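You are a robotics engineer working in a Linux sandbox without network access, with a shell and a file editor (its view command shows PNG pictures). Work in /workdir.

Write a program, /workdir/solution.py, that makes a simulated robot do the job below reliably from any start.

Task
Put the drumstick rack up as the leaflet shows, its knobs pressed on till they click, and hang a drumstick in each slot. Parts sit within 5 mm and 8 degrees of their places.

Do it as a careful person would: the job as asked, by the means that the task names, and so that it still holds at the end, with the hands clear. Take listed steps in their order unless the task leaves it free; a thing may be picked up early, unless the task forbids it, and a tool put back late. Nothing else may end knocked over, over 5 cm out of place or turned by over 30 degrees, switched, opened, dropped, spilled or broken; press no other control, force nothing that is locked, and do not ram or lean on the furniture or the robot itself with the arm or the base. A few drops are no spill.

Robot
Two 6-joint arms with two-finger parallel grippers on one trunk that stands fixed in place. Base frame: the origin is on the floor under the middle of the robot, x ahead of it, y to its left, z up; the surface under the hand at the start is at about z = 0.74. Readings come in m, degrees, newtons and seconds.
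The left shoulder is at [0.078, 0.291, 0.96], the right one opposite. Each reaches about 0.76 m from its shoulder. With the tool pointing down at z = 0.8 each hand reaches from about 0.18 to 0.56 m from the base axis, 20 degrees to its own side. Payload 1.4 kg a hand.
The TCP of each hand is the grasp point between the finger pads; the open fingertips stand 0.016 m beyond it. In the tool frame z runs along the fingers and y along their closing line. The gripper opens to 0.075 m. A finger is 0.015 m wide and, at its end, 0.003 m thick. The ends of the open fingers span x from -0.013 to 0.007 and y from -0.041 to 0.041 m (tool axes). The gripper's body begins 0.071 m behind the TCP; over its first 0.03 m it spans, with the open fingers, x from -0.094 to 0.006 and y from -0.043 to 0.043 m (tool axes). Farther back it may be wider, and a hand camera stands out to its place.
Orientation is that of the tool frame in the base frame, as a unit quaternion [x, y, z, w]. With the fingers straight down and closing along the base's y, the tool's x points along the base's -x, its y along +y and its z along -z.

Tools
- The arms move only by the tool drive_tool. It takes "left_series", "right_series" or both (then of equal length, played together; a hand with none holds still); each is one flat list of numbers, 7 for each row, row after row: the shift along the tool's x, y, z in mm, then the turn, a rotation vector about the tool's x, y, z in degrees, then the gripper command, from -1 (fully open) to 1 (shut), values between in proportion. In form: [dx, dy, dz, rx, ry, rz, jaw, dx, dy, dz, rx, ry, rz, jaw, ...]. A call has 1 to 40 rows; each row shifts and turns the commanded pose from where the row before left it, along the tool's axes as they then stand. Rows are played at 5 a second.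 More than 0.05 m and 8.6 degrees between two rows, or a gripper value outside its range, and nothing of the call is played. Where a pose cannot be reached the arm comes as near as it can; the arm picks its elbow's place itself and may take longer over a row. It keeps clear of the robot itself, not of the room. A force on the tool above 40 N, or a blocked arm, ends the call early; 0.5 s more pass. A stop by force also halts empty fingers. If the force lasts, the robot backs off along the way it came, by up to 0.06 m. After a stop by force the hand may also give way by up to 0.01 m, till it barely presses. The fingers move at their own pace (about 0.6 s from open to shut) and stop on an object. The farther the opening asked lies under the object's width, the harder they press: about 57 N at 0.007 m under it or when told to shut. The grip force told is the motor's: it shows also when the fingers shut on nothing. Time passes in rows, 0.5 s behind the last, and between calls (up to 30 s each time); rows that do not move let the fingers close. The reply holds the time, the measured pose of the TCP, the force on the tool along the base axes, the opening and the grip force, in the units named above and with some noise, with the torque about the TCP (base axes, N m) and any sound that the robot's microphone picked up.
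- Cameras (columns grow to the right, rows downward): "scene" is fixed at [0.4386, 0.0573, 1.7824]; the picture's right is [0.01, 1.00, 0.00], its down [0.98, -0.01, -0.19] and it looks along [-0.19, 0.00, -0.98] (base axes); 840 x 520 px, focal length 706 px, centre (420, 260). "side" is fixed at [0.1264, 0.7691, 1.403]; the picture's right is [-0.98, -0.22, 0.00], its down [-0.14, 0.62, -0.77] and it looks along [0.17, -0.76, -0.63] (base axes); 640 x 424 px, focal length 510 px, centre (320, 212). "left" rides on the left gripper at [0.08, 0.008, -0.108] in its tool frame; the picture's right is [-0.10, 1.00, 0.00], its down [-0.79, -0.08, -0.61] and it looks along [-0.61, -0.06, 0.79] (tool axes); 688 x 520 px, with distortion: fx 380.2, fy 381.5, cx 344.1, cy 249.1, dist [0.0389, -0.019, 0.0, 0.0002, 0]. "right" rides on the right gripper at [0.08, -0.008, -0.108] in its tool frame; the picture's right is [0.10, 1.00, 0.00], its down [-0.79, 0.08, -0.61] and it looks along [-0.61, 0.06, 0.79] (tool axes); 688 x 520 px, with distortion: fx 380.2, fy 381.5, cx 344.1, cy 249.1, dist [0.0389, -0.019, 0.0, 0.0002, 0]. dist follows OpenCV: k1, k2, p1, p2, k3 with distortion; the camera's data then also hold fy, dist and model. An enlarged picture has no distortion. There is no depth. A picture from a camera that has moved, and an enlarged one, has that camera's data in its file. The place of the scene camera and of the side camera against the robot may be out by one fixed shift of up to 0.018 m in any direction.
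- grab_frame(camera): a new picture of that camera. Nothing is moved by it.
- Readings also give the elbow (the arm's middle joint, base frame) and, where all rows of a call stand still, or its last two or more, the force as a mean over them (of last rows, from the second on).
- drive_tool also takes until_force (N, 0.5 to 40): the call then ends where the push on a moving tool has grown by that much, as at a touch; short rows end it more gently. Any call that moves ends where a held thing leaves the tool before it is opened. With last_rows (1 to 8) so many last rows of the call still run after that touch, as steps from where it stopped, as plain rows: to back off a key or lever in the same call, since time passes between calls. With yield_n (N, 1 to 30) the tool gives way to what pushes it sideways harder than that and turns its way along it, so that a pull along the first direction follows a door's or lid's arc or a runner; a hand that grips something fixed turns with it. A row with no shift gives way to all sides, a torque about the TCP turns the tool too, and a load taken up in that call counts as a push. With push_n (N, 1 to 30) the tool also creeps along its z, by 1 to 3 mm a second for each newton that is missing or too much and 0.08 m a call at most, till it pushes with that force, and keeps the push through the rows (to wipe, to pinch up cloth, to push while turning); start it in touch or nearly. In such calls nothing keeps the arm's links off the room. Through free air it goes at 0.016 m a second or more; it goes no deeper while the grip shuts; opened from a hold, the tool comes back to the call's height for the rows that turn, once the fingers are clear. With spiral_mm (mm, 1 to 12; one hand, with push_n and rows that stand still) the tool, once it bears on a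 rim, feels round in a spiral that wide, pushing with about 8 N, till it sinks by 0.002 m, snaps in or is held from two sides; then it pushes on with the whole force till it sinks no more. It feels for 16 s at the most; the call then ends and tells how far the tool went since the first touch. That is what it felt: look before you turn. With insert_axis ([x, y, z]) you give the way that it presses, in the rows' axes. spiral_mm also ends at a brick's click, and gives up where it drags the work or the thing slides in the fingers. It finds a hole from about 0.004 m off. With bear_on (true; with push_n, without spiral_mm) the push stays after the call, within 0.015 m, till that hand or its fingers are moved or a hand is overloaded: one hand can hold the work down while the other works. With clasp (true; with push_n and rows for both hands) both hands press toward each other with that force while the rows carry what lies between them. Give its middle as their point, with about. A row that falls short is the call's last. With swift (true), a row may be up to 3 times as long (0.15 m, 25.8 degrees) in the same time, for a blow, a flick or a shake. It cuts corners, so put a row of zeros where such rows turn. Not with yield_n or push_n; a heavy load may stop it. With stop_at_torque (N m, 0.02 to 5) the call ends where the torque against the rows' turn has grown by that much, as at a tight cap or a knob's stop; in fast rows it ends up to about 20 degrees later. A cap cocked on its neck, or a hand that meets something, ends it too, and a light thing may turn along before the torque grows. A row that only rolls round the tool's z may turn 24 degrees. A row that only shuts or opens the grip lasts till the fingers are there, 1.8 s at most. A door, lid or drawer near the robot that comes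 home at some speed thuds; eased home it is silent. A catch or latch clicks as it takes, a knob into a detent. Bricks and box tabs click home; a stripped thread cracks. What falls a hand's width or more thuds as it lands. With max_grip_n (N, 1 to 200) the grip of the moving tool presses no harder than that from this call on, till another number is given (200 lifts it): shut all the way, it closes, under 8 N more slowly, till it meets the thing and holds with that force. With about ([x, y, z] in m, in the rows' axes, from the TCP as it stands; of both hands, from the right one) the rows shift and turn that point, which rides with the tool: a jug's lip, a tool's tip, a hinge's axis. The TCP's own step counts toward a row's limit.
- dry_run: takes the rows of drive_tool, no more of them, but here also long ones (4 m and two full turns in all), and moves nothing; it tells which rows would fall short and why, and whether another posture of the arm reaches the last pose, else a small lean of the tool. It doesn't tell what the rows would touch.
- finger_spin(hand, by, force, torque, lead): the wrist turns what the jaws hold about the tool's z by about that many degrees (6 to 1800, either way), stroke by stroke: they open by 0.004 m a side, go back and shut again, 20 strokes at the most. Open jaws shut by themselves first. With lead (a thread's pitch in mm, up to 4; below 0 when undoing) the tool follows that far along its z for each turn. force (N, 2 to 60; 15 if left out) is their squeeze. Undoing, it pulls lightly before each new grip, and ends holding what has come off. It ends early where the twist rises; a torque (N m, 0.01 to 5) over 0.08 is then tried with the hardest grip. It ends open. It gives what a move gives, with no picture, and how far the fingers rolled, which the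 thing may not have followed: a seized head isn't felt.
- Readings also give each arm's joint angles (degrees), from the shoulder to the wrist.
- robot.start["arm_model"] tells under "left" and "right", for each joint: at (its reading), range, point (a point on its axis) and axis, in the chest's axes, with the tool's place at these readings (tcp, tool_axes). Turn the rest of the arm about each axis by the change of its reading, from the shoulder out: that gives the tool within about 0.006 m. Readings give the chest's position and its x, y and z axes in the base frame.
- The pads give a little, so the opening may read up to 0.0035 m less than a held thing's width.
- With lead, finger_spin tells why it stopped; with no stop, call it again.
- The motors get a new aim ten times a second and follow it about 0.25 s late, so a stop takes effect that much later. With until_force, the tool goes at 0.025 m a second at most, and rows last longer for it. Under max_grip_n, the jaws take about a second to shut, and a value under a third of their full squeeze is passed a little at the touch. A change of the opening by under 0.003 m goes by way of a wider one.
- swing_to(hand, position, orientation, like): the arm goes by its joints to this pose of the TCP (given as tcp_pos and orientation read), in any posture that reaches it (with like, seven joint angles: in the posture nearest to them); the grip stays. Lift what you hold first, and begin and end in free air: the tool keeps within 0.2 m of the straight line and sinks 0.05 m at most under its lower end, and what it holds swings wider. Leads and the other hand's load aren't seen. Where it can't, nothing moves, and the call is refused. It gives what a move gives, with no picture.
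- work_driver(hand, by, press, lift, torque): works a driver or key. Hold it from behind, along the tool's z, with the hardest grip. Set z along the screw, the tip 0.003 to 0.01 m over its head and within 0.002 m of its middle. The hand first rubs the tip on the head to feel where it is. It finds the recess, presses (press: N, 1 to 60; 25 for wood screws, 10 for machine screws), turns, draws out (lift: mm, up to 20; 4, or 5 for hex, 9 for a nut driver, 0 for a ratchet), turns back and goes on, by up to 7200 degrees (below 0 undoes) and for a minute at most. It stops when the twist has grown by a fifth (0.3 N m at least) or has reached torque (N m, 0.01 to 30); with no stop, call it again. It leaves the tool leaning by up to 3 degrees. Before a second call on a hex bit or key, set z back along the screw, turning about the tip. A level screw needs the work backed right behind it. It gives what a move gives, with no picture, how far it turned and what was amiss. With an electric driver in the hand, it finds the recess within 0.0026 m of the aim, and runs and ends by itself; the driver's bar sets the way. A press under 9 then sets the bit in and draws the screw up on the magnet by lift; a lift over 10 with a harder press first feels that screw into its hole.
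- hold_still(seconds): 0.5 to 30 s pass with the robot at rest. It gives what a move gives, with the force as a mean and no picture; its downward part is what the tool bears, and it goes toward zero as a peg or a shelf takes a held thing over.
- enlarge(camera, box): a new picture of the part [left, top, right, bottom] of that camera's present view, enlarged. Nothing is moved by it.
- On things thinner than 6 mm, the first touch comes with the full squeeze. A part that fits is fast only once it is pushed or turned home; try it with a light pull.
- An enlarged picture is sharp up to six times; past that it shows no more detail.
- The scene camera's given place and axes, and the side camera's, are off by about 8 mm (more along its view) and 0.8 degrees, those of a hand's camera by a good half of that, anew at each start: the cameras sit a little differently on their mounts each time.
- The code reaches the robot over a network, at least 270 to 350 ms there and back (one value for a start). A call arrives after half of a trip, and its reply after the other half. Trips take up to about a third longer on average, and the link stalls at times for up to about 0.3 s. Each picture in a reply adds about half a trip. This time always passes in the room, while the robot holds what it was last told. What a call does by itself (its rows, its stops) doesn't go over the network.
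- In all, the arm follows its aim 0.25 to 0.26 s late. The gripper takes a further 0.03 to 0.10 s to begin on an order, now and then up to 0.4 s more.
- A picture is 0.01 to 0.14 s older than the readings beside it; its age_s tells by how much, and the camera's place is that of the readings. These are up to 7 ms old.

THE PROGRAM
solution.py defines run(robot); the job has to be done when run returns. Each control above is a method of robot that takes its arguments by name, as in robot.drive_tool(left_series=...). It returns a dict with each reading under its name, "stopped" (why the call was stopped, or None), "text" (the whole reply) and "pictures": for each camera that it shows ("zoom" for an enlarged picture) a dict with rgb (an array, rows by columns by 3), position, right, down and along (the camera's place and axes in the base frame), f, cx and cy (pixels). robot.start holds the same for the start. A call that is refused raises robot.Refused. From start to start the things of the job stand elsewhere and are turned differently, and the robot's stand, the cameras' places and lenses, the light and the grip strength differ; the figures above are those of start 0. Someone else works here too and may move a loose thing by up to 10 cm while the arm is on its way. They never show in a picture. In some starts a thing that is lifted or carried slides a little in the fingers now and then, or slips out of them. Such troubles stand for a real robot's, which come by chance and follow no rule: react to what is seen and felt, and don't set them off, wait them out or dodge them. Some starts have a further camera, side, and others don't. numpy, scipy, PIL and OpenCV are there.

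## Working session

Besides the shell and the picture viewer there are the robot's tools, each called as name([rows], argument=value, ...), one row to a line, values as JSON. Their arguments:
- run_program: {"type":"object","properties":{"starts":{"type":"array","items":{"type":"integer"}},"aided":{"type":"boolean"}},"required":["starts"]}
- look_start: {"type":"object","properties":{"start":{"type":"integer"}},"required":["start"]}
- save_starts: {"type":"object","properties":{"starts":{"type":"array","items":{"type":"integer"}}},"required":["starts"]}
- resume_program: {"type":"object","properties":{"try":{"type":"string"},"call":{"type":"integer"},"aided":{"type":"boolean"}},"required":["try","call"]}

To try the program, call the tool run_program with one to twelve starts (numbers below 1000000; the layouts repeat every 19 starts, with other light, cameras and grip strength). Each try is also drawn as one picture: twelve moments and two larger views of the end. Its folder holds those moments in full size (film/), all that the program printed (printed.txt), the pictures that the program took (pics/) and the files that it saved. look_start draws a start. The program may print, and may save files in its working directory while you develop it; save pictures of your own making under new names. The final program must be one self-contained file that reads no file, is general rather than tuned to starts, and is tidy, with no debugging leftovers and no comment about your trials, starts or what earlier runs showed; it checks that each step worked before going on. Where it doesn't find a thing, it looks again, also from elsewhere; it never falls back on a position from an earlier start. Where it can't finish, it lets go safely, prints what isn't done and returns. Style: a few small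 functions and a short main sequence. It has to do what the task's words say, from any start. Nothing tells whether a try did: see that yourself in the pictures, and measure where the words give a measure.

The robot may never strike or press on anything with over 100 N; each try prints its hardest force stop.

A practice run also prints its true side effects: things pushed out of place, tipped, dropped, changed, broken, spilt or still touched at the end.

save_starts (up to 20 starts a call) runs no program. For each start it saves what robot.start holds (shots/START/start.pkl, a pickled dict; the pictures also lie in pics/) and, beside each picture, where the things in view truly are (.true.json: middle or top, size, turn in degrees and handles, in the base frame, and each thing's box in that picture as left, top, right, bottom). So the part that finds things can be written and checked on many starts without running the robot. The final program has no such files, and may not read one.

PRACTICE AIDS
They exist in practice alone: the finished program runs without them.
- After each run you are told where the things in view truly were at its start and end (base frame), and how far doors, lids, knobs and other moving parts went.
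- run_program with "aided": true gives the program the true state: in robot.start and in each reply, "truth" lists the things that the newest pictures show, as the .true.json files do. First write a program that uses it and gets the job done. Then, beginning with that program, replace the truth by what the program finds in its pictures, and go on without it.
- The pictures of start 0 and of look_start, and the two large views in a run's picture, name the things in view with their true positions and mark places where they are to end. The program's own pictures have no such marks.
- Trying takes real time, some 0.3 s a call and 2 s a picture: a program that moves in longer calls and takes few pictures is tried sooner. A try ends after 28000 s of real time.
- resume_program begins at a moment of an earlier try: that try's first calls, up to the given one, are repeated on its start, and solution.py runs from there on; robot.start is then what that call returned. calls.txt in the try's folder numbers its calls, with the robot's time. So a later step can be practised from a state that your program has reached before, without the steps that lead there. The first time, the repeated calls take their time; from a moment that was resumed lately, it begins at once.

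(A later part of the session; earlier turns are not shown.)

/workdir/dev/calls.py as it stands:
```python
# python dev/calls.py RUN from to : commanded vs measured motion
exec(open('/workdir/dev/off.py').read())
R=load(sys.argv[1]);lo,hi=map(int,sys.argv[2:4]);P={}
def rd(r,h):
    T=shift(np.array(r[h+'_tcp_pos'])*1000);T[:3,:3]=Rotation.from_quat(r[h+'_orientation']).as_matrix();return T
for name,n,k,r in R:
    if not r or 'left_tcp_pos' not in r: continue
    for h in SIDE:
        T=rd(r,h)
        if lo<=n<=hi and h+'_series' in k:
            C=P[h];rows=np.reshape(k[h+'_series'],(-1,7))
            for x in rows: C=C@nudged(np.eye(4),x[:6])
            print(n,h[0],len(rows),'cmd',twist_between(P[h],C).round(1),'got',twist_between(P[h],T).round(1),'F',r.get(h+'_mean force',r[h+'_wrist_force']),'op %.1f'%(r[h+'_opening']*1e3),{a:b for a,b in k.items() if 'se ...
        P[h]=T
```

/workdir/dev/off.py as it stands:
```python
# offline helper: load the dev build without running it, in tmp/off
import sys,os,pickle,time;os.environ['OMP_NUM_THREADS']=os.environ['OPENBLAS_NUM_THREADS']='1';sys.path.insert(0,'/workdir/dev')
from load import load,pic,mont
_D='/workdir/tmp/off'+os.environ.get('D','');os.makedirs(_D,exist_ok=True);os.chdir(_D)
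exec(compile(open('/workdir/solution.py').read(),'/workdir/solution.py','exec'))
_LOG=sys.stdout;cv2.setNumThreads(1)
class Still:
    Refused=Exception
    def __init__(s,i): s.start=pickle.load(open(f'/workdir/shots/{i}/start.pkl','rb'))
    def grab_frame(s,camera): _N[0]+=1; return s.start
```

run_program(starts=[223,224,225,226,227,228,229,234,236,248,253,255])

```text
start 223: the program ran to its end; ended at 1036 s after 406 calls; force stops 0; side effects: none; picture: runs/029_start223/film.png
truly, at the start (base frame, m): rack post middle [0.42, -0.211, 0.77], turned -90.0 degrees; rack post middle [0.42, -0.276, 0.77], turned -90.0 degrees; slotted bar middle [0.275, 0.02, 0.766], turned -90.0 degrees; chicken drumstick middle [0.273, 0.349, 0.775], turned 3.0 degrees; chicken drumstick middle [0.324, 0.311, 0.775], turned 176.0 degrees; chicken drumstick middle [0.372, 0.349, 0.775], turned 2.0 degrees; chicken drumstick middle [0.415, 0.311, 0.775], turned -175.0 degrees; chicken drumstick middle [0.468, 0.349, 0.775], turned -2.0 degrees; post knob middle [0.399, -0.349, 0.764], turned -27.0 degrees; post knob middle [0.476, -0.328, 0.764], turned 47.0 degrees; long yellow board middle [0.37, 0.04, 0.755], turned -90.0 degrees; drip pan middle [0.42, 0.02, 0.771], turned -90.0 degrees; steel chicken tray middle [0.37, 0.33, 0.761], turned -90.0 degrees; drumstick rack leaflet middle [0.629, 0.011, 0.873], turned -92.0 degrees
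truly, at the end (base frame, m): rack post middle [0.42, -0.13, 0.838], turned -42.0 degrees; rack post middle [0.42, 0.17, 0.838], turned -74.0 degrees; slotted bar middle [0.42, 0.02, 0.902], turned -90.0 degrees; chicken drumstick middle [0.42, -0.035, 0.859], turned 90.0 degrees; chicken drumstick middle [0.42, -0.087, 0.859], turned 90.0 degrees; chicken drumstick middle [0.419, 0.02, 0.859], turned 90.0 degrees; chicken drumstick middle [0.42, 0.072, 0.859], turned 90.0 degrees; chicken drumstick middle [0.418, 0.126, 0.859], turned 91.0 degrees; post knob middle [0.42, -0.13, 0.917], turned 175.0 degrees; post knob middle [0.42, 0.17, 0.917], turned 40.0 degrees; steel chicken tray middle [0.37, 0.33, 0.761], turned -90.0 degrees

start 224: the program ran to its end; ended at 1003 s after 390 calls; force stops 0; side effects: none; picture: runs/029_start224/film.png
truly, at the start (base frame, m): rack post middle [0.42, -0.161, 0.77], turned -90.0 degrees; rack post middle [0.42, -0.226, 0.77], turned -90.0 degrees; slotted bar middle [0.275, 0.07, 0.766], turned -90.0 degrees; chicken drumstick middle [0.273, 0.399, 0.775], turned 3.0 degrees; chicken drumstick middle [0.324, 0.361, 0.775], turned 176.0 degrees; chicken drumstick middle [0.372, 0.399, 0.775], turned 2.0 degrees; chicken drumstick middle [0.415, 0.361, 0.775], turned -175.0 degrees; chicken drumstick middle [0.468, 0.399, 0.775], turned -2.0 degrees; post knob middle [0.439, -0.28, 0.764], turned 177.0 degrees; post knob middle [0.294, -0.317, 0.764], turned -92.0 degrees; long yellow board middle [0.37, 0.09, 0.755], turned -90.0 degrees; steel chicken tray middle [0.37, 0.38, 0.761], turned -90.0 degrees; drip pan middle [0.42, 0.07, 0.771], turned -90.0 degrees; drumstick rack leaflet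 middle [0.63, 0.027, 0.873], turned -89.0 degrees
truly, at the end (base frame, m): rack post middle [0.42, -0.08, 0.838], turned -19.0 degrees; rack post middle [0.42, 0.22, 0.838], turned -42.0 degrees; slotted bar middle [0.421, 0.07, 0.902], turned -90.0 degrees; chicken drumstick middle [0.422, 0.017, 0.859], turned -90.0 degrees; chicken drumstick middle [0.42, -0.036, 0.859], turned 91.0 degrees; chicken drumstick middle [0.42, 0.124, 0.859], turned 91.0 degrees; chicken drumstick middle [0.419, 0.176, 0.859], turned 90.0 degrees; chicken drumstick middle [0.42, 0.07, 0.859], turned 90.0 degrees; post knob middle [0.42, -0.08, 0.917], turned 133.0 degrees; post knob middle [0.42, 0.22, 0.917], turned -93.0 degrees; steel chicken tray middle [0.37, 0.38, 0.761], turned -90.0 degrees; long yellow board middle [0.37, 0.09, 0.755], turned -90.0 degrees

start 225: the program ran to its end; ended at 1049 s after 428 calls; force stops 0; side effects: none; picture: runs/029_start225/film.png
truly, at the start (base frame, m): rack post middle [0.42, -0.11, 0.77], turned -90.0 degrees; rack post middle [0.42, -0.175, 0.77], turned -90.0 degrees; slotted bar middle [0.275, 0.12, 0.766], turned -90.0 degrees; chicken drumstick middle [0.273, 0.449, 0.775], turned 3.0 degrees; chicken drumstick middle [0.324, 0.411, 0.775], turned 176.0 degrees; chicken drumstick middle [0.372, 0.449, 0.775], turned 2.0 degrees; chicken drumstick middle [0.414, 0.411, 0.775], turned -175.0 degrees; chicken drumstick middle [0.468, 0.449, 0.775], turned -2.0 degrees; post knob middle [0.389, -0.279, 0.764], turned -48.0 degrees; post knob middle [0.265, -0.193, 0.764], turned -80.0 degrees; steel chicken tray middle [0.37, 0.43, 0.761], turned -90.0 degrees; long yellow board middle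 [0.37, 0.14, 0.755], turned -90.0 degrees; drip pan middle [0.42, 0.12, 0.771], turned -90.0 degrees; drumstick rack leaflet middle [0.62, 0.14, 0.873], turned -90.0 degrees
truly, at the end (base frame, m): rack post middle [0.42, -0.03, 0.838], turned -17.0 degrees; rack post middle [0.42, 0.27, 0.838], turned -68.0 degrees; slotted bar middle [0.42, 0.12, 0.902], turned -90.0 degrees; chicken drumstick middle [0.421, 0.067, 0.859], turned -89.0 degrees; chicken drumstick middle [0.42, 0.014, 0.859], turned 90.0 degrees; chicken drumstick middle [0.42, 0.172, 0.859], turned -89.0 degrees; chicken drumstick middle [0.42, 0.225, 0.859], turned 90.0 degrees; chicken drumstick middle [0.421, 0.121, 0.859], turned -90.0 degrees; post knob middle [0.42, -0.03, 0.917], turned 38.0 degrees; post knob middle [0.421, 0.27, 0.917], turned -16.0 degrees; steel chicken tray middle [0.37, 0.43, 0.761], turned -90.0 degrees; long yellow board middle [0.37, 0.14, 0.755], turned -90.0 degrees; drip pan middle [0.42, 0.12, 0.771], turned -90.0 degrees
Setback: something is in the hand's way

start 226: the program ran to its end; ended at 1070 s after 432 calls; force stops 0; side effects: none; picture: runs/029_start226/film.png
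truly, at the start (base frame, m): rack post middle [0.42, -0.21, 0.77], turned -90.0 degrees; rack post middle [0.42, -0.275, 0.77], turned -90.0 degrees; slotted bar middle [0.275, 0.02, 0.766], turned -90.0 degrees; chicken drumstick middle [0.273, 0.349, 0.775], turned 3.0 degrees; chicken drumstick middle [0.324, 0.311, 0.775], turned 176.0 degrees; chicken drumstick middle [0.372, 0.349, 0.775], turned 2.0 degrees; chicken drumstick middle [0.414, 0.311, 0.775], turned -175.0 degrees; chicken drumstick middle [0.468, 0.349, 0.775], turned -2.0 degrees; post knob middle [0.226, -0.165, 0.764], turned -175.0 degrees; post knob middle [0.364, -0.321, 0.764], turned -172.0 degrees; long yellow board middle [0.37, 0.04, 0.755], turned -90.0 degrees; steel chicken tray middle [0.37, 0.33, 0.761], turned -90.0 degrees; drip pan middle [0.42, 0.02, 0.771], turned -90.0 degrees; drumstick rack leaflet middle [0.623, 0.037, 0.873], turned -89.0 degrees
truly, at the end (base frame, m): rack post middle [0.42, -0.13, 0.838], turned -32.0 degrees; rack post middle [0.42, 0.17, 0.838], turned -71.0 degrees; slotted bar middle [0.419, 0.02, 0.902], turned -90.0 degrees; chicken drumstick middle [0.418, 0.073, 0.859], turned 90.0 degrees; chicken drumstick middle [0.417, -0.085, 0.859], turned 90.0 degrees; chicken drumstick middle [0.419, -0.033, 0.859], turned 90.0 degrees; chicken drumstick middle [0.418, 0.02, 0.859], turned 91.0 degrees; chicken drumstick middle [0.419, 0.126, 0.859], turned 90.0 degrees; post knob middle [0.42, 0.171, 0.917], turned -113.0 degrees; post knob middle [0.42, -0.13, 0.917], turned 117.0 degrees; steel chicken tray middle [0.37, 0.33, 0.761], turned -90.0 degrees
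Setback: something is in the hand's way

start 227: the program ran to its end; ended at 1074 s after 411 calls; force stops 0; side effects: none; picture: runs/029_start227/film.png
truly, at the start (base frame, m): rack post middle [0.42, -0.211, 0.77], turned -90.0 degrees; rack post middle [0.42, -0.276, 0.77], turned -90.0 degrees; slotted bar middle [0.275, 0.02, 0.766], turned -90.0 degrees; chicken drumstick middle [0.273, 0.349, 0.775], turned 3.0 degrees; chicken drumstick middle [0.324, 0.311, 0.775], turned 176.0 degrees; chicken drumstick middle [0.372, 0.349, 0.775], turned 2.0 degrees; chicken drumstick middle [0.415, 0.311, 0.775], turned -175.0 degrees; chicken drumstick middle [0.468, 0.349, 0.775], turned -2.0 degrees; post knob middle [0.312, -0.272, 0.764], turned -54.0 degrees; post knob middle [0.297, -0.345, 0.764], turned 150.0 degrees; steel chicken tray middle [0.37, 0.33, 0.761], turned -90.0 degrees; drip pan middle [0.42, 0.02, 0.771], turned -90.0 degrees; long yellow board middle [0.37, 0.04, 0.755], turned -90.0 degrees; drumstick rack leaflet middle [0.626, 0.011, 0.873], turned -90.0 degrees
truly, at the end (base frame, m): rack post middle [0.42, -0.13, 0.838], turned -33.0 degrees; rack post middle [0.42, 0.17, 0.838], turned -5.0 degrees; slotted bar middle [0.42, 0.02, 0.902], turned -90.0 degrees; chicken drumstick middle [0.421, -0.034, 0.859], turned 91.0 degrees; chicken drumstick middle [0.422, -0.087, 0.859], turned 91.0 degrees; chicken drumstick middle [0.42, 0.019, 0.859], turned 91.0 degrees; chicken drumstick middle [0.42, 0.074, 0.859], turned 91.0 degrees; chicken drumstick middle [0.42, 0.125, 0.859], turned 91.0 degrees; post knob middle [0.42, 0.17, 0.917], turned -57.0 degrees; post knob middle [0.42, -0.129,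 0.917], turned 91.0 degrees; steel chicken tray middle [0.37, 0.33, 0.761], turned -90.0 degrees

start 228: the program ran to its end; ended at 1063 s after 452 calls; force stops 0; side effects: none; picture: runs/029_start228/film.png
truly, at the start (base frame, m): rack post middle [0.42, -0.211, 0.77], turned -90.0 degrees; rack post middle [0.42, -0.276, 0.77], turned -90.0 degrees; slotted bar middle [0.275, 0.02, 0.766], turned -90.0 degrees; chicken drumstick middle [0.273, 0.349, 0.775], turned 3.0 degrees; chicken drumstick middle [0.324, 0.311, 0.775], turned 176.0 degrees; chicken drumstick middle [0.372, 0.349, 0.775], turned 2.0 degrees; chicken drumstick middle [0.415, 0.311, 0.775], turned -175.0 degrees; chicken drumstick middle [0.468, 0.349, 0.775], turned -2.0 degrees; post knob middle [0.333, -0.11, 0.764], turned 165.0 degrees; post knob middle [0.254, -0.278, 0.764], turned -41.0 degrees; long yellow board middle [0.37, 0.04, 0.755], turned -90.0 degrees; drip pan middle [0.42, 0.02, 0.771], turned -90.0 degrees; steel chicken tray middle [0.37, 0.33, 0.761], turned -90.0 degrees; drumstick rack leaflet middle [0.624, 0.029, 0.873], turned -91.0 degrees
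truly, at the end (base frame, m): rack post middle [0.42, -0.13, 0.838], turned -33.0 degrees; rack post middle [0.42, 0.17, 0.838], turned -72.0 degrees; slotted bar middle [0.42, 0.019, 0.902], turned -90.0 degrees; chicken drumstick middle [0.42, -0.034, 0.859], turned 90.0 degrees; chicken drumstick middle [0.42, -0.087, 0.859], turned 91.0 degrees; chicken drumstick middle [0.42, 0.019, 0.859], turned 90.0 degrees; chicken drumstick middle [0.422, 0.072, 0.859], turned 91.0 degrees; chicken drumstick middle [0.419, 0.125, 0.859], turned -89.0 degrees; post knob middle [0.421, 0.17, 0.917], turned -166.0 degrees; post knob middle [0.42, -0.13, 0.917], turned 95.0 degrees; steel chicken tray middle [0.37, 0.33, 0.761], turned -90.0 degrees
Setback: something is in the hand's way

start 229: the program ran to its end; ended at 1194 s after 455 calls; force stops 0; side effects: none; picture: runs/029_start229/film.png
truly, at the start (base frame, m): rack post middle [0.37, -0.16, 0.77], turned -90.0 degrees; rack post middle [0.37, -0.225, 0.77], turned -90.0 degrees; slotted bar middle [0.225, 0.07, 0.766], turned -90.0 degrees; chicken drumstick middle [0.223, 0.399, 0.775], turned 3.0 degrees; chicken drumstick middle [0.274, 0.361, 0.775], turned 176.0 degrees; chicken drumstick middle [0.322, 0.399, 0.775], turned 2.0 degrees; chicken drumstick middle [0.364, 0.361, 0.775], turned -175.0 degrees; chicken drumstick middle [0.418, 0.399, 0.775], turned -2.0 degrees; post knob middle [0.245, -0.303, 0.764], turned -76.0 degrees; drip pan middle [0.37, 0.07, 0.771], turned -90.0 degrees; long yellow board middle [0.32, 0.09, 0.755], turned -90.0 degrees; steel chicken tray middle [0.32, 0.38, 0.761], turned -90.0 degrees; drumstick rack leaflet middle [0.57,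 0.09, 0.873], turned -90.0 degrees
truly, at the end (base frame, m): rack post middle [0.37, -0.08, 0.838], turned -15.0 degrees; rack post middle [0.37, 0.22, 0.838], turned -64.0 degrees; slotted bar middle [0.37, 0.07, 0.902], turned -90.0 degrees; chicken drumstick middle [0.369, 0.017, 0.859], turned 91.0 degrees; chicken drumstick middle [0.369, 0.122, 0.859], turned 90.0 degrees; chicken drumstick middle [0.37, 0.069, 0.859], turned 90.0 degrees; chicken drumstick middle [0.37, 0.175, 0.859], turned 90.0 degrees; chicken drumstick middle [0.369, -0.038, 0.859], turned 91.0 degrees; post knob middle [0.37, 0.22, 0.917], turned -73.0 degrees; post knob middle [0.37, -0.081, 0.917], turned 19.0 degrees; steel chicken tray middle [0.32, 0.38, 0.761], turned -90.0 degrees; long yellow board middle [0.32, 0.09, 0.755], turned -90.0 degrees
Setback: something is in the hand's way

start 234: the program ran to its end; ended at 1176 s after 438 calls; force stops 0; side effects: none; picture: runs/029_start234/film.png
truly, at the start (base frame, m): rack post middle [0.37, -0.161, 0.77], turned -90.0 degrees; rack post middle [0.37, -0.226, 0.77], turned -90.0 degrees; slotted bar middle [0.225, 0.07, 0.766], turned -90.0 degrees; chicken drumstick middle [0.223, 0.399, 0.775], turned 3.0 degrees; chicken drumstick middle [0.274, 0.361, 0.775], turned 176.0 degrees; chicken drumstick middle [0.322, 0.399, 0.775], turned 2.0 degrees; chicken drumstick middle [0.365, 0.361, 0.775], turned -175.0 degrees; chicken drumstick middle [0.418, 0.399, 0.775], turned -2.0 degrees; post knob middle [0.43, -0.291, 0.764], turned 46.0 degrees; post knob middle [0.371, -0.306, 0.764], turned -175.0 degrees; long yellow board middle [0.32, 0.09, 0.755], turned -90.0 degrees; drip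 pan middle [0.37, 0.07, 0.771], turned -90.0 degrees; steel chicken tray middle [0.32, 0.38, 0.761], turned -90.0 degrees; drumstick rack leaflet middle [0.57, 0.09, 0.873], turned -90.0 degrees
truly, at the end (base frame, m): rack post middle [0.37, 0.22, 0.838], turned -37.0 degrees; rack post middle [0.37, -0.08, 0.838], turned -82.0 degrees; slotted bar middle [0.37, 0.07, 0.902], turned -90.0 degrees; chicken drumstick middle [0.37, 0.122, 0.859], turned 90.0 degrees; chicken drumstick middle [0.37, -0.037, 0.859], turned 90.0 degrees; chicken drumstick middle [0.371, 0.015, 0.859], turned 89.0 degrees; chicken drumstick middle [0.37, 0.069, 0.859], turned 90.0 degrees; chicken drumstick middle [0.37, 0.175, 0.859], turned 89.0 degrees; post knob middle [0.37, -0.081, 0.917], turned -103.0 degrees; post knob middle [0.371, 0.22, 0.917], turned -69.0 degrees; steel chicken tray middle [0.32, 0.38, 0.761], turned -90.0 degrees; long yellow board middle [0.32, 0.09, 0.755], turned -90.0 degrees

start 236: the program ran to its end; ended at 989 s after 385 calls; force stops 0; side effects: none; picture: runs/029_start236/film.png
truly, at the start (base frame, m): rack post middle [0.37, -0.161, 0.77], turned -90.0 degrees; rack post middle [0.37, -0.226, 0.77], turned -90.0 degrees; slotted bar middle [0.225, 0.07, 0.766], turned -90.0 degrees; chicken drumstick middle [0.223, 0.399, 0.775], turned 3.0 degrees; chicken drumstick middle [0.274, 0.361, 0.775], turned 176.0 degrees; chicken drumstick middle [0.322, 0.399, 0.775], turned 2.0 degrees; chicken drumstick middle [0.365, 0.361, 0.775], turned -175.0 degrees; chicken drumstick middle [0.418, 0.399, 0.775], turned -2.0 degrees; post knob middle [0.21, -0.317, 0.764], turned -146.0 degrees; post knob middle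 [0.282, 0.029, 0.764], turned 8.0 degrees; drip pan middle [0.37, 0.07, 0.771], turned -90.0 degrees; steel chicken tray middle [0.32, 0.38, 0.761], turned -90.0 degrees; long yellow board middle [0.32, 0.09, 0.755], turned -90.0 degrees; drumstick rack leaflet middle [0.578, 0.048, 0.873], turned -91.0 degrees
truly, at the end (base frame, m): rack post middle [0.37, -0.08, 0.838], turned -3.0 degrees; rack post middle [0.37, 0.22, 0.838], turned -64.0 degrees; slotted bar middle [0.37, 0.07, 0.902], turned -90.0 degrees; chicken drumstick middle [0.371, 0.175, 0.859], turned 90.0 degrees; chicken drumstick middle [0.37, -0.037, 0.859], turned 90.0 degrees; chicken drumstick middle [0.37, 0.016, 0.859], turned 90.0 degrees; chicken drumstick middle [0.37, 0.067, 0.859], turned 91.0 degrees; chicken drumstick middle [0.371, 0.12, 0.859], turned 91.0 degrees; post knob middle [0.37, -0.08, 0.917], turned -57.0 degrees; post knob middle [0.37, 0.22, 0.917], turned -149.0 degrees; steel chicken tray middle [0.32, 0.38, 0.761], turned -90.0 degrees; long yellow board middle [0.32, 0.09, 0.755], turned -90.0 degrees

start 248: the program ran to its end; ended at 1115 s after 429 calls; force stops 0; side effects: none; picture: runs/029_start248/film.png
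truly, at the start (base frame, m): rack post middle [0.37, -0.161, 0.77], turned -90.0 degrees; rack post middle [0.37, -0.226, 0.77], turned -90.0 degrees; slotted bar middle [0.225, 0.07, 0.766], turned -90.0 degrees; chicken drumstick middle [0.223, 0.399, 0.775], turned 3.0 degrees; chicken drumstick middle [0.274, 0.361, 0.775], turned 176.0 degrees; chicken drumstick middle [0.322, 0.399, 0.775], turned 2.0 degrees; chicken drumstick middle [0.365, 0.361, 0.775], turned -175.0 degrees; chicken drumstick middle [0.418, 0.399, 0.775], turned -2.0 degrees; post knob middle [0.245, -0.303, 0.764], turned -76.0 degrees; post knob middle [0.18, -0.207, 0.764], turned -122.0 degrees; drip pan middle [0.37, 0.07, 0.771], turned -90.0 degrees; long yellow board middle [0.32, 0.09, 0.755], turned -90.0 degrees; steel chicken tray middle [0.32, 0.38, 0.761], turned -90.0 degrees; drumstick rack leaflet middle [0.57, 0.09, 0.873], turned -90.0 degrees
truly, at the end (base frame, m): rack post middle [0.37, -0.08, 0.838], turned -17.0 degrees; rack post middle [0.37, 0.22, 0.838], turned -41.0 degrees; slotted bar middle [0.37, 0.07, 0.902], turned -90.0 degrees; chicken drumstick middle [0.371, 0.173, 0.859], turned 89.0 degrees; chicken drumstick middle [0.37, -0.036, 0.859], turned 90.0 degrees; chicken drumstick middle [0.37, 0.016, 0.859], turned 91.0 degrees; chicken drumstick middle [0.37, 0.069, 0.859], turned 90.0 degrees; chicken drumstick middle [0.371, 0.123, 0.859], turned 89.0 degrees; post knob middle [0.371, 0.22, 0.917], turned -75.0 degrees; post knob middle [0.37, -0.08, 0.917], turned 18.0 degrees; steel chicken tray middle [0.32, 0.38, 0.761], turned -90.0 degrees; long yellow board middle [0.32, 0.09, 0.755], turned -90.0 degrees

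start 253: the program ran to its end; ended at 1227 s after 466 calls; force stops 0; side effects: none; picture: runs/029_start253/film.png
truly, at the start (base frame, m): rack post middle [0.37, -0.161, 0.77], turned -90.0 degrees; rack post middle [0.37, -0.226, 0.77], turned -90.0 degrees; slotted bar middle [0.225, 0.07, 0.766], turned -90.0 degrees; chicken drumstick middle [0.223, 0.399, 0.775], turned 3.0 degrees; chicken drumstick middle [0.274, 0.361, 0.775], turned 176.0 degrees; chicken drumstick middle [0.322, 0.399, 0.775], turned 2.0 degrees; chicken drumstick middle [0.365, 0.361, 0.775], turned -175.0 degrees; chicken drumstick middle [0.418, 0.399, 0.775], turned -2.0 degrees; post knob middle [0.43, -0.291, 0.764], turned 46.0 degrees; post knob middle [0.371, -0.306, 0.764], turned -175.0 degrees; drip pan middle [0.37, 0.07, 0.771], turned -90.0 degrees; long yellow board middle [0.32, 0.09, 0.755], turned -90.0 degrees; steel chicken tray middle [0.32, 0.38, 0.761], turned -90.0 degrees; drumstick rack leaflet middle [0.57, 0.09, 0.873], turned -90.0 degrees
truly, at the end (base frame, m): rack post middle [0.371, -0.08, 0.838], turned -18.0 degrees; rack post middle [0.37, 0.22, 0.838], turned -63.0 degrees; slotted bar middle [0.37, 0.07, 0.902], turned -90.0 degrees; chicken drumstick middle [0.369, 0.017, 0.859], turned 90.0 degrees; chicken drumstick middle [0.371, 0.122, 0.859], turned 90.0 degrees; chicken drumstick middle [0.37, -0.036, 0.859], turned 90.0 degrees; chicken drumstick middle [0.371, 0.176, 0.859], turned 90.0 degrees; chicken drumstick middle [0.371, 0.068, 0.859], turned 91.0 degrees; post knob middle [0.371, -0.08, 0.917], turned -111.0 degrees; post knob middle [0.37, 0.221, 0.917], turned -177.0 degrees; steel chicken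 tray middle [0.32, 0.38, 0.761], turned -90.0 degrees; long yellow board middle [0.32, 0.09, 0.755], turned -90.0 degrees
Setback: something is in the hand's way
Setback: the drumstick slipped out of the fingers

start 255: the program ran to its end; ended at 1123 s after 425 calls; force stops 0; side effects: none; picture: runs/029_start255/film.png
truly, at the start (base frame, m): rack post middle [0.37, -0.16, 0.77], turned -90.0 degrees; rack post middle [0.37, -0.225, 0.77], turned -90.0 degrees; slotted bar middle [0.225, 0.07, 0.766], turned -90.0 degrees; chicken drumstick middle [0.223, 0.399, 0.775], turned 3.0 degrees; chicken drumstick middle [0.274, 0.361, 0.775], turned 176.0 degrees; chicken drumstick middle [0.322, 0.399, 0.775], turned 2.0 degrees; chicken drumstick middle [0.364, 0.361, 0.775], turned -175.0 degrees; chicken drumstick middle [0.418, 0.399, 0.775], turned -2.0 degrees; post knob middle [0.21, -0.317, 0.764], turned -146.0 degrees; post knob middle [0.282, 0.029, 0.764], turned 8.0 degrees; drip pan middle [0.37, 0.07, 0.771], turned -90.0 degrees; steel chicken tray middle [0.32, 0.38, 0.761], turned -90.0 degrees; long yellow board middle [0.32, 0.09, 0.755], turned -90.0 degrees; drumstick rack leaflet middle [0.578, 0.048, 0.873], turned -91.0 degrees
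truly, at the end (base frame, m): rack post middle [0.371, -0.08, 0.838], turned -19.0 degrees; rack post middle [0.37, 0.22, 0.838], turned -58.0 degrees; slotted bar middle [0.37, 0.07, 0.902], turned -90.0 degrees; chicken drumstick middle [0.369, 0.017, 0.859], turned -88.0 degrees; chicken drumstick middle [0.371, 0.122, 0.859], turned 90.0 degrees; chicken drumstick middle [0.37, -0.036, 0.859], turned 90.0 degrees; chicken drumstick middle [0.372, 0.175, 0.859], turned 90.0 degrees; chicken drumstick middle [0.37, 0.069, 0.859], turned 90.0 degrees; post knob middle [0.371, -0.08, 0.917], turned -32.0 degrees; post knob middle [0.37, 0.219, 0.917], turned -145.0 degrees; steel chicken tray middle [0.32, 0.38, 0.761], turned -90.0 degrees; long yellow board middle [0.32, 0.09, 0.755], turned -90.0 degrees
Setback: something is in the hand's way
```

```bash
cd /workdir && for k in 225 226 228 229 253 255; do echo "== $k"; grep -E "SETBACK some|INSTALLED|doubt|opening" runs/029_start$k/log.txt | grep -B4 "SETBACK some" | cut -c1-90; done; echo; grep -c "SETBACK some" runs/0{17,18,19,20,22,23}_*/log.txt | grep -v ":0" | tr '\n' ' '; grep -l "in the hand" runs/021*/printed.txt; ls -d runs/0{17,18,19,20,22,23}_* | wc -l; cat dev/rec.py | head -70
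```

```text
== 225
[83 249s] doubt post [3.83 1.72 2.01]
[87 257s] doubt post [0.32 0.91 0.29]
[91 266s] doubt post [0.2  0.36 0.18]
[94 270s] doubt post [0.63 0.81 0.52]
[104 288s] SETBACK something is in the hand's way
== 226
[41 129s] doubt post [3.46 2.95 2.32]
[45 136s] doubt post [0.42 0.78 0.85]
[49 145s] doubt post [0.2  0.27 0.37]
[52 149s] doubt post [1.01 0.63 0.94]
[59 162s] SETBACK something is in the hand's way
== 228
[43 131s] doubt post [3.46 2.68 2.3 ]
[47 137s] doubt post [0.43 0.73 0.76]
[51 145s] doubt post [0.19 0.27 0.34]
[54 149s] doubt post [0.82 1.05 0.97]
[67 171s] SETBACK something is in the hand's way
== 229
[38 150s] doubt post [4.07 2.24 2.53]
[42 156s] doubt post [0.46 0.99 0.45]
[46 166s] doubt post [0.23 0.36 0.34]
[49 171s] doubt post [0.66 0.84 0.85]
[57 186s] SETBACK something is in the hand's way
== 253
[39 120s] doubt post [3.64 2.95 2.42]
[43 126s] doubt post [0.45 0.75 0.87]
[47 134s] doubt post [0.2  0.27 0.33]
[50 139s] doubt post [0.91 1.12 0.75]
[59 156s] SETBACK something is in the hand's way
== 255
[39 150s] doubt post [4.08 2.36 2.48]
[43 156s] doubt post [0.44 0.98 0.43]
[47 167s] doubt post [0.21 0.36 0.31]
[50 172s] doubt post [0.67 0.89 0.82]
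[59 189s] SETBACK something is in the hand's way

runs/019_start114/log.txt:1 runs/019_start120/log.txt:1 runs/020_start134/log.txt:1 runs/020_start136/log.txt:1 runs/020_start142/log.txt:2 runs/020_start145/log.txt:3 runs/022_start150/log.txt:5 runs/022_start155/log.txt:1 runs/022_start158/log.txt:1 runs/022_start159/log.txt:3 runs/023_start161/log.txt:1 runs/023_start162/log.txt:2 runs/023_start165/log.txt:5 runs/021_start201/printed.txt
runs/021_start203/printed.txt
runs/021_start210/printed.txt
54

import pickle as _pickle, time as _time, traceback as _tb, cv2 as _cv2
_LOG=open('log.txt','w',buffering=1); _REC=open('rec.pkl','wb'); _N=[0,0.0]
np.set_printoptions(precision=2,suppress=True,linewidth=170)
_TRUTH={}
_MID={'post':(80,'rack post'),'bar':(4.5,'slotted bar'),'knob':(10,'post knob'),'drumstick':(-53.6,'chicken drumstick'),'pan':(17,'drip pan')}
def log(*a): print('[%d %.0fs]'%tuple(_N),*a,file=_LOG)
def note(kind,**k): _pickle.dump((kind,_N[0],k,None),_REC); _REC.flush()
def _pack(r):
    r=dict(r); r['pictures']={c:{**p,'rgb':_cv2.imencode('.jpg',p['rgb'][...,::-1],[_cv2.IMWRITE_JPEG_QUALITY,98,_cv2.IMWRITE_JPEG_SAMPLING_FACTOR,_cv2.IMWRITE_JPEG_SAMPLING_FACTOR_444])[1]} for c,p in r.get('pictures',{}).items()}
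    return r
class _Rec:
    def __init__(s,robot):
        s._r=robot; s.start=robot.start; s.Refused=robot.Refused; s.spent={}
        _pickle.dump(('start',0,{},_pack(robot.start)),_REC)
    def __getattr__(s,name):
        def call(**k):
            t=_time.time(); _N[0]+=1
            r=getattr(s._r,name)(**k)
            a=s.spent.setdefault(name,[0,0]); a[0]+=1; a[1]=round(a[1]+_time.time()-t,1)
            _N[1]=r.get('time_s',_N[1])
            _pickle.dump((name,_N[0],k,_pack(r)),_REC); _REC.flush()
            extra={a:b for a,b in r.items() if not a.startswith(('left_','right_','chest','left joints','right joints')) and a not in('text','time_s','pictures','truth') and b}
            if r.get('truth'): _TRUTH[_N[0]]=r['truth']
            if extra: log('   reply',name,extra)
            return r
        return call
def _overlay(view,bodies):
    im=np.clip(view.rgb,0,255).astype('u1')
    for b in bodies:
        for s in b.solids:
            if not (s.colour and s.slack): continue
            P,px,n,d=view.contour(b,s)
            if not len(P): continue
            hit=Outline(view,b,s,np.eye(6),np.zeros((6,6))).pull(0)[2]>.5
            for p,h in zip(px,hit): _cv2.circle(im,tuple(np.int32(p*16)),14,(0,255,0) if h else (0,0,255),-1,_cv2.LINE_AA,4)
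    return im
_study=Cell.study; _picture=Cell.picture
def _pic(c,*a,**k):
    v=_picture(c,*a,**k); v.n=_N[0]; return v
def _st(c,*views,**k):
    before={b:b.pose for b in c.arms+c.things}; t=_time.time()
    r=_study(c,*views,**k)
    for v in views:
        im=_overlay(v,c.things+[c.pedestal]); _cv2.putText(im,str(getattr(v,'n',0)),(4,22),0,.8,(255,0,255),2)
        _cv2.imwrite('v%03d.jpg'%getattr(v,'n',0),im[...,::-1])
    log('  study',[v.camera.kind for v in views],' '.join('%s:%.2f'%(b.kind[:4],c.belief.match(b)) for b in c.things if c.belief.match(b)>0),
        ' '.join('%s%s'%(a.hand[0].upper(),(a.point()-before[a][:3,3]).round(1).tolist()) for a in c.arms),'%.1fs'%(_time.time()-t))
    T=[t for v in views for t in _TRUTH.get(getattr(v,'n',0),[])];o=[]
    for b in c.things:
        if b.kind in _MID and c.belief.match(b)>0:
            E=[(b.point(0,0,_MID[b.kind][0])-np.array(t['centre'])*1000,t) for t in T if t['name']==_MID[b.kind][1]]
            if E:
                e,t=min(E,key=lambda e:norm(e[0]))
                if 2.5<norm(e)<30 or b.parent.kind=='grip': o.append('%s%s'%(b.kind[:4],e.round(1).tolist())+(' yaw %s tilt %s (est %.0f)'%(t['yaw'],t.get('tilt'),angle(b.axis,Z)) if b.parent is not c.level else ''))
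    for a in c.arms:
        if a.load: o.append('GRIP %s'%twist_between(shift(Z*a.grasp.depth),a.grip.state).round(1).tolist())
    if o: log('     err',*o)
    return r
Cell.study=_st; Cell.picture=_pic
_run=run;_guide=guide;_install=install
def guide(cell,arm,seat,pose,within):
    try: _guide(cell,arm,seat,pose,within)
    finally: log("guide", pose[:3, 3], twist_between(seat.pose(cell) @ pose, arm.load.pose), "F", arm.force)
def install(cell,seat): save(cell);_install(cell,seat)
_search_kind=search_kind
def _slim(v): return dict(f=v.f,centre=v.centre,size=v.size,rgb=_cv2.imencode('.png',np.uint16(v.rgb*4))[1],backdrop=_cv2.imencode('.png',np.uint16(np.minimum(v.backdrop,6e4)))[1],pose=v.camera.pose)
def _fat(d):
    v=object.__new__(View);b=np.float32(_cv2.imdecode(d['backdrop'],-1));b[b==6e4]=1e5
    v.__dict__.update(f=d['f'],centre=d['centre'],size=d['size'],rgb=np.float32(_cv2.imdecode(d['rgb'],-1))/4,backdrop=b,depths=b,camera=Body('camera',d['pose']));return v
```

```bash
cd /workdir && for k in 225 226 228 229 253 255; do echo "== $k"; grep -E "SETBACK some|guide" runs/029_start$k/log.txt | grep -B5 "SETBACK some" | grep -E "32.5|24\." | head -2 | sed 's/  */ /g' | cut -c1-130; done; for k in 226:47 229:46 253:47 255:47; do echo $k; python dev/calls.py 029_start${k%:*} ${k#*:} $((${k#*:}+9)) | sed "s/op .*//; s/  */ /g"; done
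```

```text
== 225
[97 276s] guide [ 0. -0. 32.5] [ 0.37 0.08 -0.11 0.15 -0.1 -0.06] F [-0.1 0.08 0.88]
[100 281s] guide [ 0. -0. 24.] [ 2.67 1.63 2.61 0.44 -0.73 -0.18] F [-1.77 -1.8 5.58]
== 226
[54 154s] guide [ 0. 0. 32.5] [ 0.47 0.14 -0.12 -0.11 -0.2 0.21] F [ 1.64 2.61 -3. ]
[56 157s] guide [-0. 0. 24.] [ 1.87 4.31 6.21 1.39 -0.42 0.03] F [-1.4 -2.92 1.96]
== 228
[59 158s] guide [ 0. 0. 32.5] [ 0.04 -0.71 -0.13 0. 0.1 -0.06] F [ 0.05 0.64 -1.48]
[64 165s] guide [ 0. 0. 24.] [ 0.3 1.73 2.28 0.47 -0.12 -0.02] F [1.69 2.95 0.17]
== 229
[53 178s] guide [ 0. 0. 32.5] [-0.72 0.1 -0.51 -0.08 -0.04 0.06] F [-0.17 -0.9 -2.83]
[54 180s] guide [ 0. -0. 24.] [ 0.7 -0.29 3.29 0.06 -0.02 -0.12] F [0.24 1.64 0.22]
== 253
[55 148s] guide [ 0. 0. 32.5] [ 0.59 -0.65 -0.85 -0.04 -0.04 -0.06] F [-0.47 -0.52 -2.92]
[56 150s] guide [ 0. 0. 24.] [ 0.5 0.04 3.53 0.04 -0.02 0.01] F [-1.19 -2.74 1.4 ]
== 255
[55 181s] guide [ 0. -0. 32.5] [ 0.23 0.98 0.38 0.16 -0.17 0.08] F [-0.36 -1.21 -2.34]
[56 182s] guide [ 0. 0. 24.] [ 0.11 0.85 3.51 0.19 0.02 -0.16] F [-0.89 -2.05 1.27]
226:47
50 r 5 cmd [ 8.3 2.8 -8.3 1. -1.2 -0.3] got [ 8.2 2.8 -7.7 0.8 -1. -0.4] F [-2.35, -3.14, 0.5] 
53 r 5 cmd [-5.2 -4.6 -7.5 -0.1 1. -0.1] got [-4. -4.5 -8.3 -0.3 0.2 -0.1] F [0.68, 1.79, -0.79] 
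54 r 3 cmd [-2.3 -0.2 0.2 0.2 0.7 -0. ] got [-2.2 0.1 0.1 0. 0.4 0.2] F [1.64, 2.61, -3.0] 
55 r 4 cmd [-0.3 -0.1 -8.5 0.1 0.2 -0.2] got [ 0.2 1. -2. 1.4 -0.1 -0.2] F [-0.33, -1.0, 2.52] 
56 r 4 cmd [-0.5 -1.1 -6.5 -1.3 0.3 0. ] got [ 0.6 0.4 -0.4 0.1 -0.1 0.1] F [-1.4, -2.92, 1.96] 
229:46
47 r 6 cmd [ 4.9 3.3 -12.2 0.6 -0.9 -0.4] got [ 4.4 4.6 -11.5 0.2 -0.6 -0.3] F [-1.76, -4.59, 0.27] 
50 r 4 cmd [ 4.3 0.6 -4.7 0.3 -0.2 0.1] got [ 5.5 0.8 -3.6 0.7 -0.5 -0.2] F [-0.68, -0.32, 1.04] 
51 r 3 cmd [-1.9 -0.8 -1.3 -0.3 0.1 0.2] got [-1.8 -0.1 -0.9 -0.1 -0. 0.2] F [0.31, 0.85, -0.16] 
52 r 3 cmd [-0.1 -0.7 -0.4 -0.2 0.1 0. ] got [-0.5 -1.4 -2. -0.3 0. 0. ] F [0.59, 2.75, -1.78] 
53 r 3 cmd [0.4 0.7 1.6 0.2 0.1 0. ] got [-0.4 1. 1.1 0.1 0. 0.1] F [-0.17, -0.9, -2.83] 
54 r 4 cmd [ 0.7 -0.2 -8. 0.1 0. -0.1] got [ 1.4 -0.6 -4.7 0.1 0. -0.2] F [0.24, 1.64, 0.22] 
55 r 7 cmd [ -0.8 0.5 -18.2 -0.1 0. 0.1] got [ 1.6 3. -2.6 3. -1.6 -0.8] F [-1.63, -4.12, 6.82] 
253:47
48 r 5 cmd [ 4.6 2.8 -11.3 1.4 -1.1 -0.3] got [ 4.4 3.5 -11.1 1.5 -1.2 -0.4] F [-0.94, -2.96, 0.33] 
51 r 4 cmd [ 4.5 2.3 -4.1 -0.6 0.4 0. ] got [ 5.5 1.3 -1.7 -0.1 0.1 -0.2] F [-1.77, -4.1, 0.77] 
52 r 3 cmd [-1.8 0.7 -2.4 -0.5 0.2 0.1] got [-1.9 1. -4.5 -0.9 0.4 0.1] F [-1.21, -2.99, -0.21] 
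53 r 3 cmd [ 0.1 -0.3 2.1 0.3 -0.2 -0. ] got [ 0. -0.1 0.8 0. -0.2 -0. ] F [1.1, 2.34, -2.4] 
54 r 3 cmd [ 0.1 -0.2 1.3 0.3 -0.1 -0. ] got [ 0. -0.6 0.1 0.2 0. -0. ] F [1.5, 3.39, -2.95] 
55 r 3 cmd [ 0.1 0.4 1.2 0.1 -0.1 -0. ] got [ 0.6 -0.1 0.4 0.1 -0.1 -0.1] F [-0.47, -0.52, -2.92] 
56 r 4 cmd [-0.6 0.6 -7.7 0. 0. 0.1] got [-0.1 0.6 -4.1 0.1 0. 0.1] F [-1.19, -2.74, 1.4] 
255:47
48 r 5 cmd [ 5.6 0.9 -9.8 1.1 -1.2 -0.6] got [ 6.1 1.5 -8.8 1.3 -1.4 -0.4] F [-0.97, -2.48, 0.69] 
51 r 4 cmd [ 2.9 1.2 -4.9 0.3 -0.2 0.1] got [ 3.6 0. -4.9 0.2 -0.1 -0.2] F [-0.63, -1.69, 0.68] 
52 r 3 cmd [-1.3 1.4 -0.5 -0.1 -0.2 0.4] got [-1.2 2. 0.1 0.2 -0.1 0.1] F [-1.08, -2.59, -0.22] 
53 r 3 cmd [-0.1 -0.6 -0.6 -0.3 -0.1 0.2] got [ 0.4 -1.2 -1.8 -0.5 -0.3 0.4] F [0.04, 1.57, -1.07] 
54 r 3 cmd [-0.5 0.6 1.3 0.2 0.2 -0.2] got [-0.5 0.3 0.1 0. 0. 0. ] F [-0.18, 0.62, -1.82] 
55 r 3 cmd [-0. 0.3 1.2 0.2 0.2 -0.2] got [-0.1 1. 1.5 0.4 0.1 -0.1] F [-0.36, -1.21, -2.34] 
56 r 4 cmd [ 0. -0.6 -8.8 -0.2 0.2 -0.1] got [ 0.2 -0.1 -5.3 0. 0.2 -0.2] F [-0.89, -2.05, 1.27] 
```

```bash
cd /workdir && cp -r src tmp/src_029 && ./final.sh; grep -n "push_n" solution.py; awk 'length>120{print FILENAME":"FNR": "$0}' src/*.py | grep -v " log("; cat src/10_geom.py; sed -n 1,74p src/20_shapes.py
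```

```text
1902 lines; longest 143 ; over 120: 16
850:        if reply["stopped"] and not {"until_force", "push_n"} & set(options):
src/20_shapes.py:17:         rings = np.vstack([np.linspace(a, b, int(np.abs(b - a).max() / gap) + 2) for a, b in itertools.pairwise(self.a)])
src/30_vision.py:17:         return ramp(red + yellow, 0.04, 0.085) * ramp(yellow, 0.19, 0.15) * ramp(red - yellow, 0.25, 0.18) * ramp(total, 110, 170)
src/30_vision.py:141:             samples += list(likeness(sample(view.rgb, pixels[:, None] + [[-2.5], [3.5]] * normals[:, None]), solid.colour))
src/30_vision.py:177:         best = np.arange(self.count), np.argmax(self.clear * np.exp(-0.5 * self.places ** 2 / variance[:, None]), axis=1)
src/30_vision.py:260:                 self.hits[body] = [hit for outline, found in zip(outlines, hits) if outline.body is body for hit in found]
src/30_vision.py:322:         seen = view.holds(pixels) & (depth > 30) & (sample(cv2.erode(view.depths, np.ones((5, 5))), pixels) > depth + 10)
src/30_vision.py:345:     peaks = map(tuple, np.argwhere((best == cv2.dilate(best, np.ones((int(18 / scale) * 2 + 1,) * 2))) & (best > (0.08 if earlier else 0.25))))
src/40_arm.py:71:         return tool_pose(target, yaw, pitch, roll) @ shift(distance * unit(np.r_[0.4, aside, -1]) - self.camera.state[:3, 3])
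src/50_cell.py:199:         other = self.other.query(np.vstack([points, apply(links[1], self.upper_cloud)])[::2], distance_upper_bound=70)[0]
src/60_find.py:134:     corners = np.array([(0, -800), (760, 800)]) if kind == "board" or not cell.all("board") else cell.board.cloud()[:, :2]
src/60_find.py:150:     then, now = (align(shown, [Body(thing.kind, thing.pose)], (1, 1, 1, 0, 0, 0)) for shown in (earlier, earlier and views))
src/60_find.py:154:     return 0.1 * beside + 0.5 * mistaken + 0.25 * (faint + ramp(abs(cloud[:, 2].min() - 5 + BOARD_THICK * beside), 10, 20))
src/60_find.py:218:         tools = (arm.looking(cell.board.point(x, -s * aside), distance, s * yaw, pitch, s * roll) for x in range(0, 90, 15))
src/65_watch.py:53:         views = [*map(cell.picture, (arm.camera, helper.camera)), cell.picture(helper.camera, around(point + 10 * Z, 40))]
src/70_handle.py:24:     "bar": [([(0, y, 4.5) for y in np.arange(-132.5, 133, 53)], [48], [9], (90, -90), (0, 25, -25), [14], [0], [0], (0, 3, -3))],
src/80_build.py:134:         if afresh or seat.kind != arm.load.kind or seat.occupant(cell) or way_for_load(cell, arm, seat.ways(cell)) is None:
"""Put up the drumstick rack: posts, slotted bar, knobs, then a drumstick in each slot.

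The arms' readings are only roughly true, so every step is guided by the cameras: outline
models of the parts are fitted to the edges in the pictures, and each fit also refines a model
of the arms' errors. Lengths are in mm and angles in degrees; a twist is [shift, turn].
"""
import collections
import contextlib
import copy
import functools
import itertools

import cv2
import numpy as np
from scipy.spatial import cKDTree
from scipy.spatial.transform import Rotation

X, Y, Z = np.eye(3)
inv, norm = np.linalg.inv, np.linalg.norm


# ---------------------------------------------------------------- geometry

def unit(v):
    return v / (norm(v, axis=-1, keepdims=True) + 1e-12)


def shift(v):
    pose = np.eye(4)
    pose[:3, 3] = v
    return pose


def turn(v):
    pose = np.eye(4)
    pose[:3, :3] = cv2.Rodrigues(np.radians(np.array(v, float)))[0]
    return pose


def frame(origin, z, y):
    """The pose at origin with this z axis, its y axis as near to y as can be."""
    pose, x = shift(origin), unit(np.cross(y, z))
    pose[:3, :3] = np.c_[x, np.cross(unit(z), x), unit(z)]
    return pose


def apply(pose, points):
    return np.asarray(points) @ pose[:3, :3].T + pose[:3, 3]


def nudged(pose, twist):
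    """The pose shifted, and turned about its own origin, along the base axes."""
    out = turn(twist[3:]) @ pose
    out[:3, 3] = pose[:3, 3] + twist[:3]
    return out


def twist_between(start, end):
    spin = Rotation.from_matrix(end[:3, :3] @ start[:3, :3].T).as_rotvec(degrees=True)
    return np.r_[end[:3, 3] - start[:3, 3], spin]


def between(start, end, count):
    """Poses at equal steps from the start toward the end."""
    twist = twist_between(start, end)
    return [nudged(start, twist * k / count) for k in range(count)]


def angle(a, b):
    return np.degrees(np.arccos(np.clip(unit(a) @ unit(b), -1, 1)))


def heading(v):
    return np.degrees(np.arctan2(v[1], v[0]))


def twist_slopes(axes, origin):
    """Shifts along the axes and turns about them at origin, as twists about the base's origin."""
    return np.block([[axes, np.radians(np.cross(origin, axes.T).T)], [0 * axes, axes]])


def tool_pose(position, yaw=0, pitch=0, roll=0):
    """Fingers straight down, then raised by pitch toward the heading yaw."""
    return shift(position) @ turn(Z * yaw) @ turn(Y * (180 - pitch)) @ turn(Z * roll)


# ---------------------------------------------------------------- kinematics

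SIDE = {"left": -1, "right": 1}
JOINT_LOW = np.array([-148, -88, 22, -88, 15, -118])
JOINT_HIGH = np.array([173, 118, 175, 88, 165, 118])
LINK_MASSES = (0, 1.3, 1.0, 0.5, 0.4, 0.7)
LINK_CENTRES = ((0, 0, 0), (0, 0, 130), (120, 0, 55), (60, 0, 30), (0, 0, 0), (75, 0, 0))


def link_poses(hand, q):
    """Turret, upper arm, forearm, wrist, hand, flange and tool."""
    s = SIDE[hand]
    steps = [shift([60, -300 * s, 960]) @ turn(Z * s * q[0]), shift(X * 20) @ turn(Y * q[1]),
             shift(Z * 264) @ turn(Y * (q[2] - 90)), shift([245, 0, 60]) @ turn(Y * q[3]),
             shift(X * 74) @ turn(Z * s * (90 - q[4])), turn(X * s * q[5]),
             shift([166.3, 0, -44]) @ turn(Y * 90)]
    return list(itertools.accumulate(steps, np.matmul))


def joints_for(hand, tool):
    """Joint angles for a tool pose; beyond the arm's reach they leave the joints' range."""
    s = SIDE[hand]
    wrist = apply(tool, [-44, 0, -166.3]) - [60, -300 * s, 960]
    local = turn(-Z * heading(wrist)) @ tool
    dip, swing = np.arctan2(-local[2, 2], local[0, 2]), np.arcsin(np.clip(local[1, 2], -1, 1))
    rest = turn(-Z * np.degrees(swing)) @ turn(-Y * np.degrees(dip)) @ local
    out, up = norm(wrist[:2]) - 20 - 74 * np.cos(dip), wrist[2] + 74 * np.sin(dip)
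    upper, fore, crank = 264, np.hypot(245, 60), np.arctan2(60, 245)
    bend = np.arccos(np.clip((out ** 2 + up ** 2 - upper ** 2 - fore ** 2) / (2 * upper * fore), -1, 1))
    lean = np.arctan2(out, up) - np.arctan2(fore * np.sin(bend), upper + fore * np.cos(bend))
    q = [lean, bend + crank, dip - lean - bend - crank + np.pi / 2, np.pi / 2 - s * swing,
         s * np.arctan2(rest[2, 1], rest[1, 1])]
    return np.r_[s * heading(wrist), np.degrees(q)]


def joint_room(q):
    return min((q - JOINT_LOW).min(), (JOINT_HIGH - q).min())


def joint_axes(hand, links):
    s = SIDE[hand]
    return np.array([link[:3, :3] @ axis for link, axis in zip(links, (s * Z, Y, Y, Y, -s * Z, s * X))])


def gravity_torques(hand, q):
    links = link_poses(hand, q)[:6]
    centres = np.array([apply(link, centre) for link, centre in zip(links, LINK_CENTRES)])
    levers = centres - np.array(links)[:, None, :3, 3]
    return -9.81e-3 * np.triu(np.cross(joint_axes(hand, links)[:, None], levers)[..., 2]) @ LINK_MASSES


# ---------------------------------------------------------------- shapes

class Solid:
    """A closed surface over a stack of counter-clockwise rings; slack is its outline's doubt, if it has one."""

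    def __init__(self, rings, colour, slack=0.3, hides=True):
        self.a = np.array(rings, float)
        self.b = np.roll(self.a, -1, axis=1)
        self.colour, self.slack, self.hides = colour, slack, hides
        self.quads = np.stack([self.a[:-1], self.b[:-1], self.b[1:], self.a[1:]], axis=2)
        self.normals = np.cross(self.b[1:] - self.a[:-1], self.a[1:] - self.b[:-1])

    def cloud(self):
        """Points on the surface, for judging clearances; sparse on the robot's bulky parts."""
        gap = 3.5 if self.colour else 16
        rings = np.vstack([np.linspace(a, b, int(np.abs(b - a).max() / gap) + 2) for a, b in itertools.pairwise(self.a)])
        lines = [*zip(rings.reshape(-1, 3), np.roll(rings, 1, axis=1).reshape(-1, 3))]
        if self.hides:
            lines += [(corner, cap.mean(0)) for cap in self.a[[0, -1]] for corner in cap]
        points = np.vstack([np.linspace(a, b, int(norm(b - a) / gap) + 2) for a, b in lines])
        return points[np.unique((points / gap).round(), axis=0, return_index=True)[1]]

    def facing(self, eye):
        """Which faces an eye sees: the lower cap, each band of quads, the upper cap."""
        sides = ((eye - self.a[:-1]) * self.normals).sum(-1) > 0
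        return np.vstack([eye[2] < self.a[0, :, 2], sides, eye[2] > self.a[-1, :, 2]]).astype(int)

    def outline(self, eye):
        """The silhouette's segments, running counter-clockwise as the eye sees them."""
        front = self.facing(eye)
        sense = np.r_[np.diff(front, axis=0).ravel(), (np.roll(front, 1, axis=1) - front)[1:-1].ravel()]
        segments = np.stack([np.vstack([*self.a, *self.a[:-1]]), np.vstack([*self.b, *self.a[1:]])], axis=1)
        return np.concatenate([segments[sense > 0], segments[sense < 0, ::-1]])


def refined(rows, step=14):
    """The rows of a profile with more put between, at most step apart in the first column."""
    rows = np.array(rows, float)
    parts = [np.linspace(a, b, int((b[0] - a[0]) // step) + 1, endpoint=False) for a, b in zip(rows, rows[1:])]
    return np.vstack(parts + [rows[-1:]])


def lathe(profile, colour, centre=(0, 0), sides=28, **options):
    """A turned solid from rows (z, radius) or (z, radius along x, radius along y)."""
    t = np.linspace(0, 2 * np.pi, sides, endpoint=False)
    return Solid([np.c_[centre[0] + row[1] * np.cos(t), centre[1] + row[-1] * np.sin(t), row[0] + 0 * t]
                  for row in refined(profile)], colour, **options)


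def prism(corners, low, high, colour, **options):
    return Solid([[(x, y, z) for x, y in corners] for z in (low, high)], colour, **options)


def block(rows, colour=None, **options):
    """A solid from rectangular sections (z, x from, x to, y from, y to)."""
    return Solid([[(a, c, z), (b, c, z), (b, d, z), (a, d, z)] for z, a, b, c, d in refined(rows)],
                 colour, **options)


def rounded_rectangle(half_x, half_y, radius):
    corners = enumerate([(1, 1), (-1, 1), (-1, -1), (1, -1)])
    return [(sx * (half_x - radius) + radius * np.cos(t), sy * (half_y - radius) + radius * np.sin(t))
            for k, (sx, sy) in corners for t in np.linspace(k, k + 1, 5) * np.pi / 2]


BOARD_TOP, BOARD_THICK = 754, 14
POST_Y = (150, -150)
SLOT_Y = (-106, -53, 0, 53, 106)
SOCKET_FLOOR, SOCKET_TOP = 4, 34
POST_SHOULDER, POST_LENGTH = 140, 160
BAR_THICK, KNOB_HEIGHT = 9, 20
```

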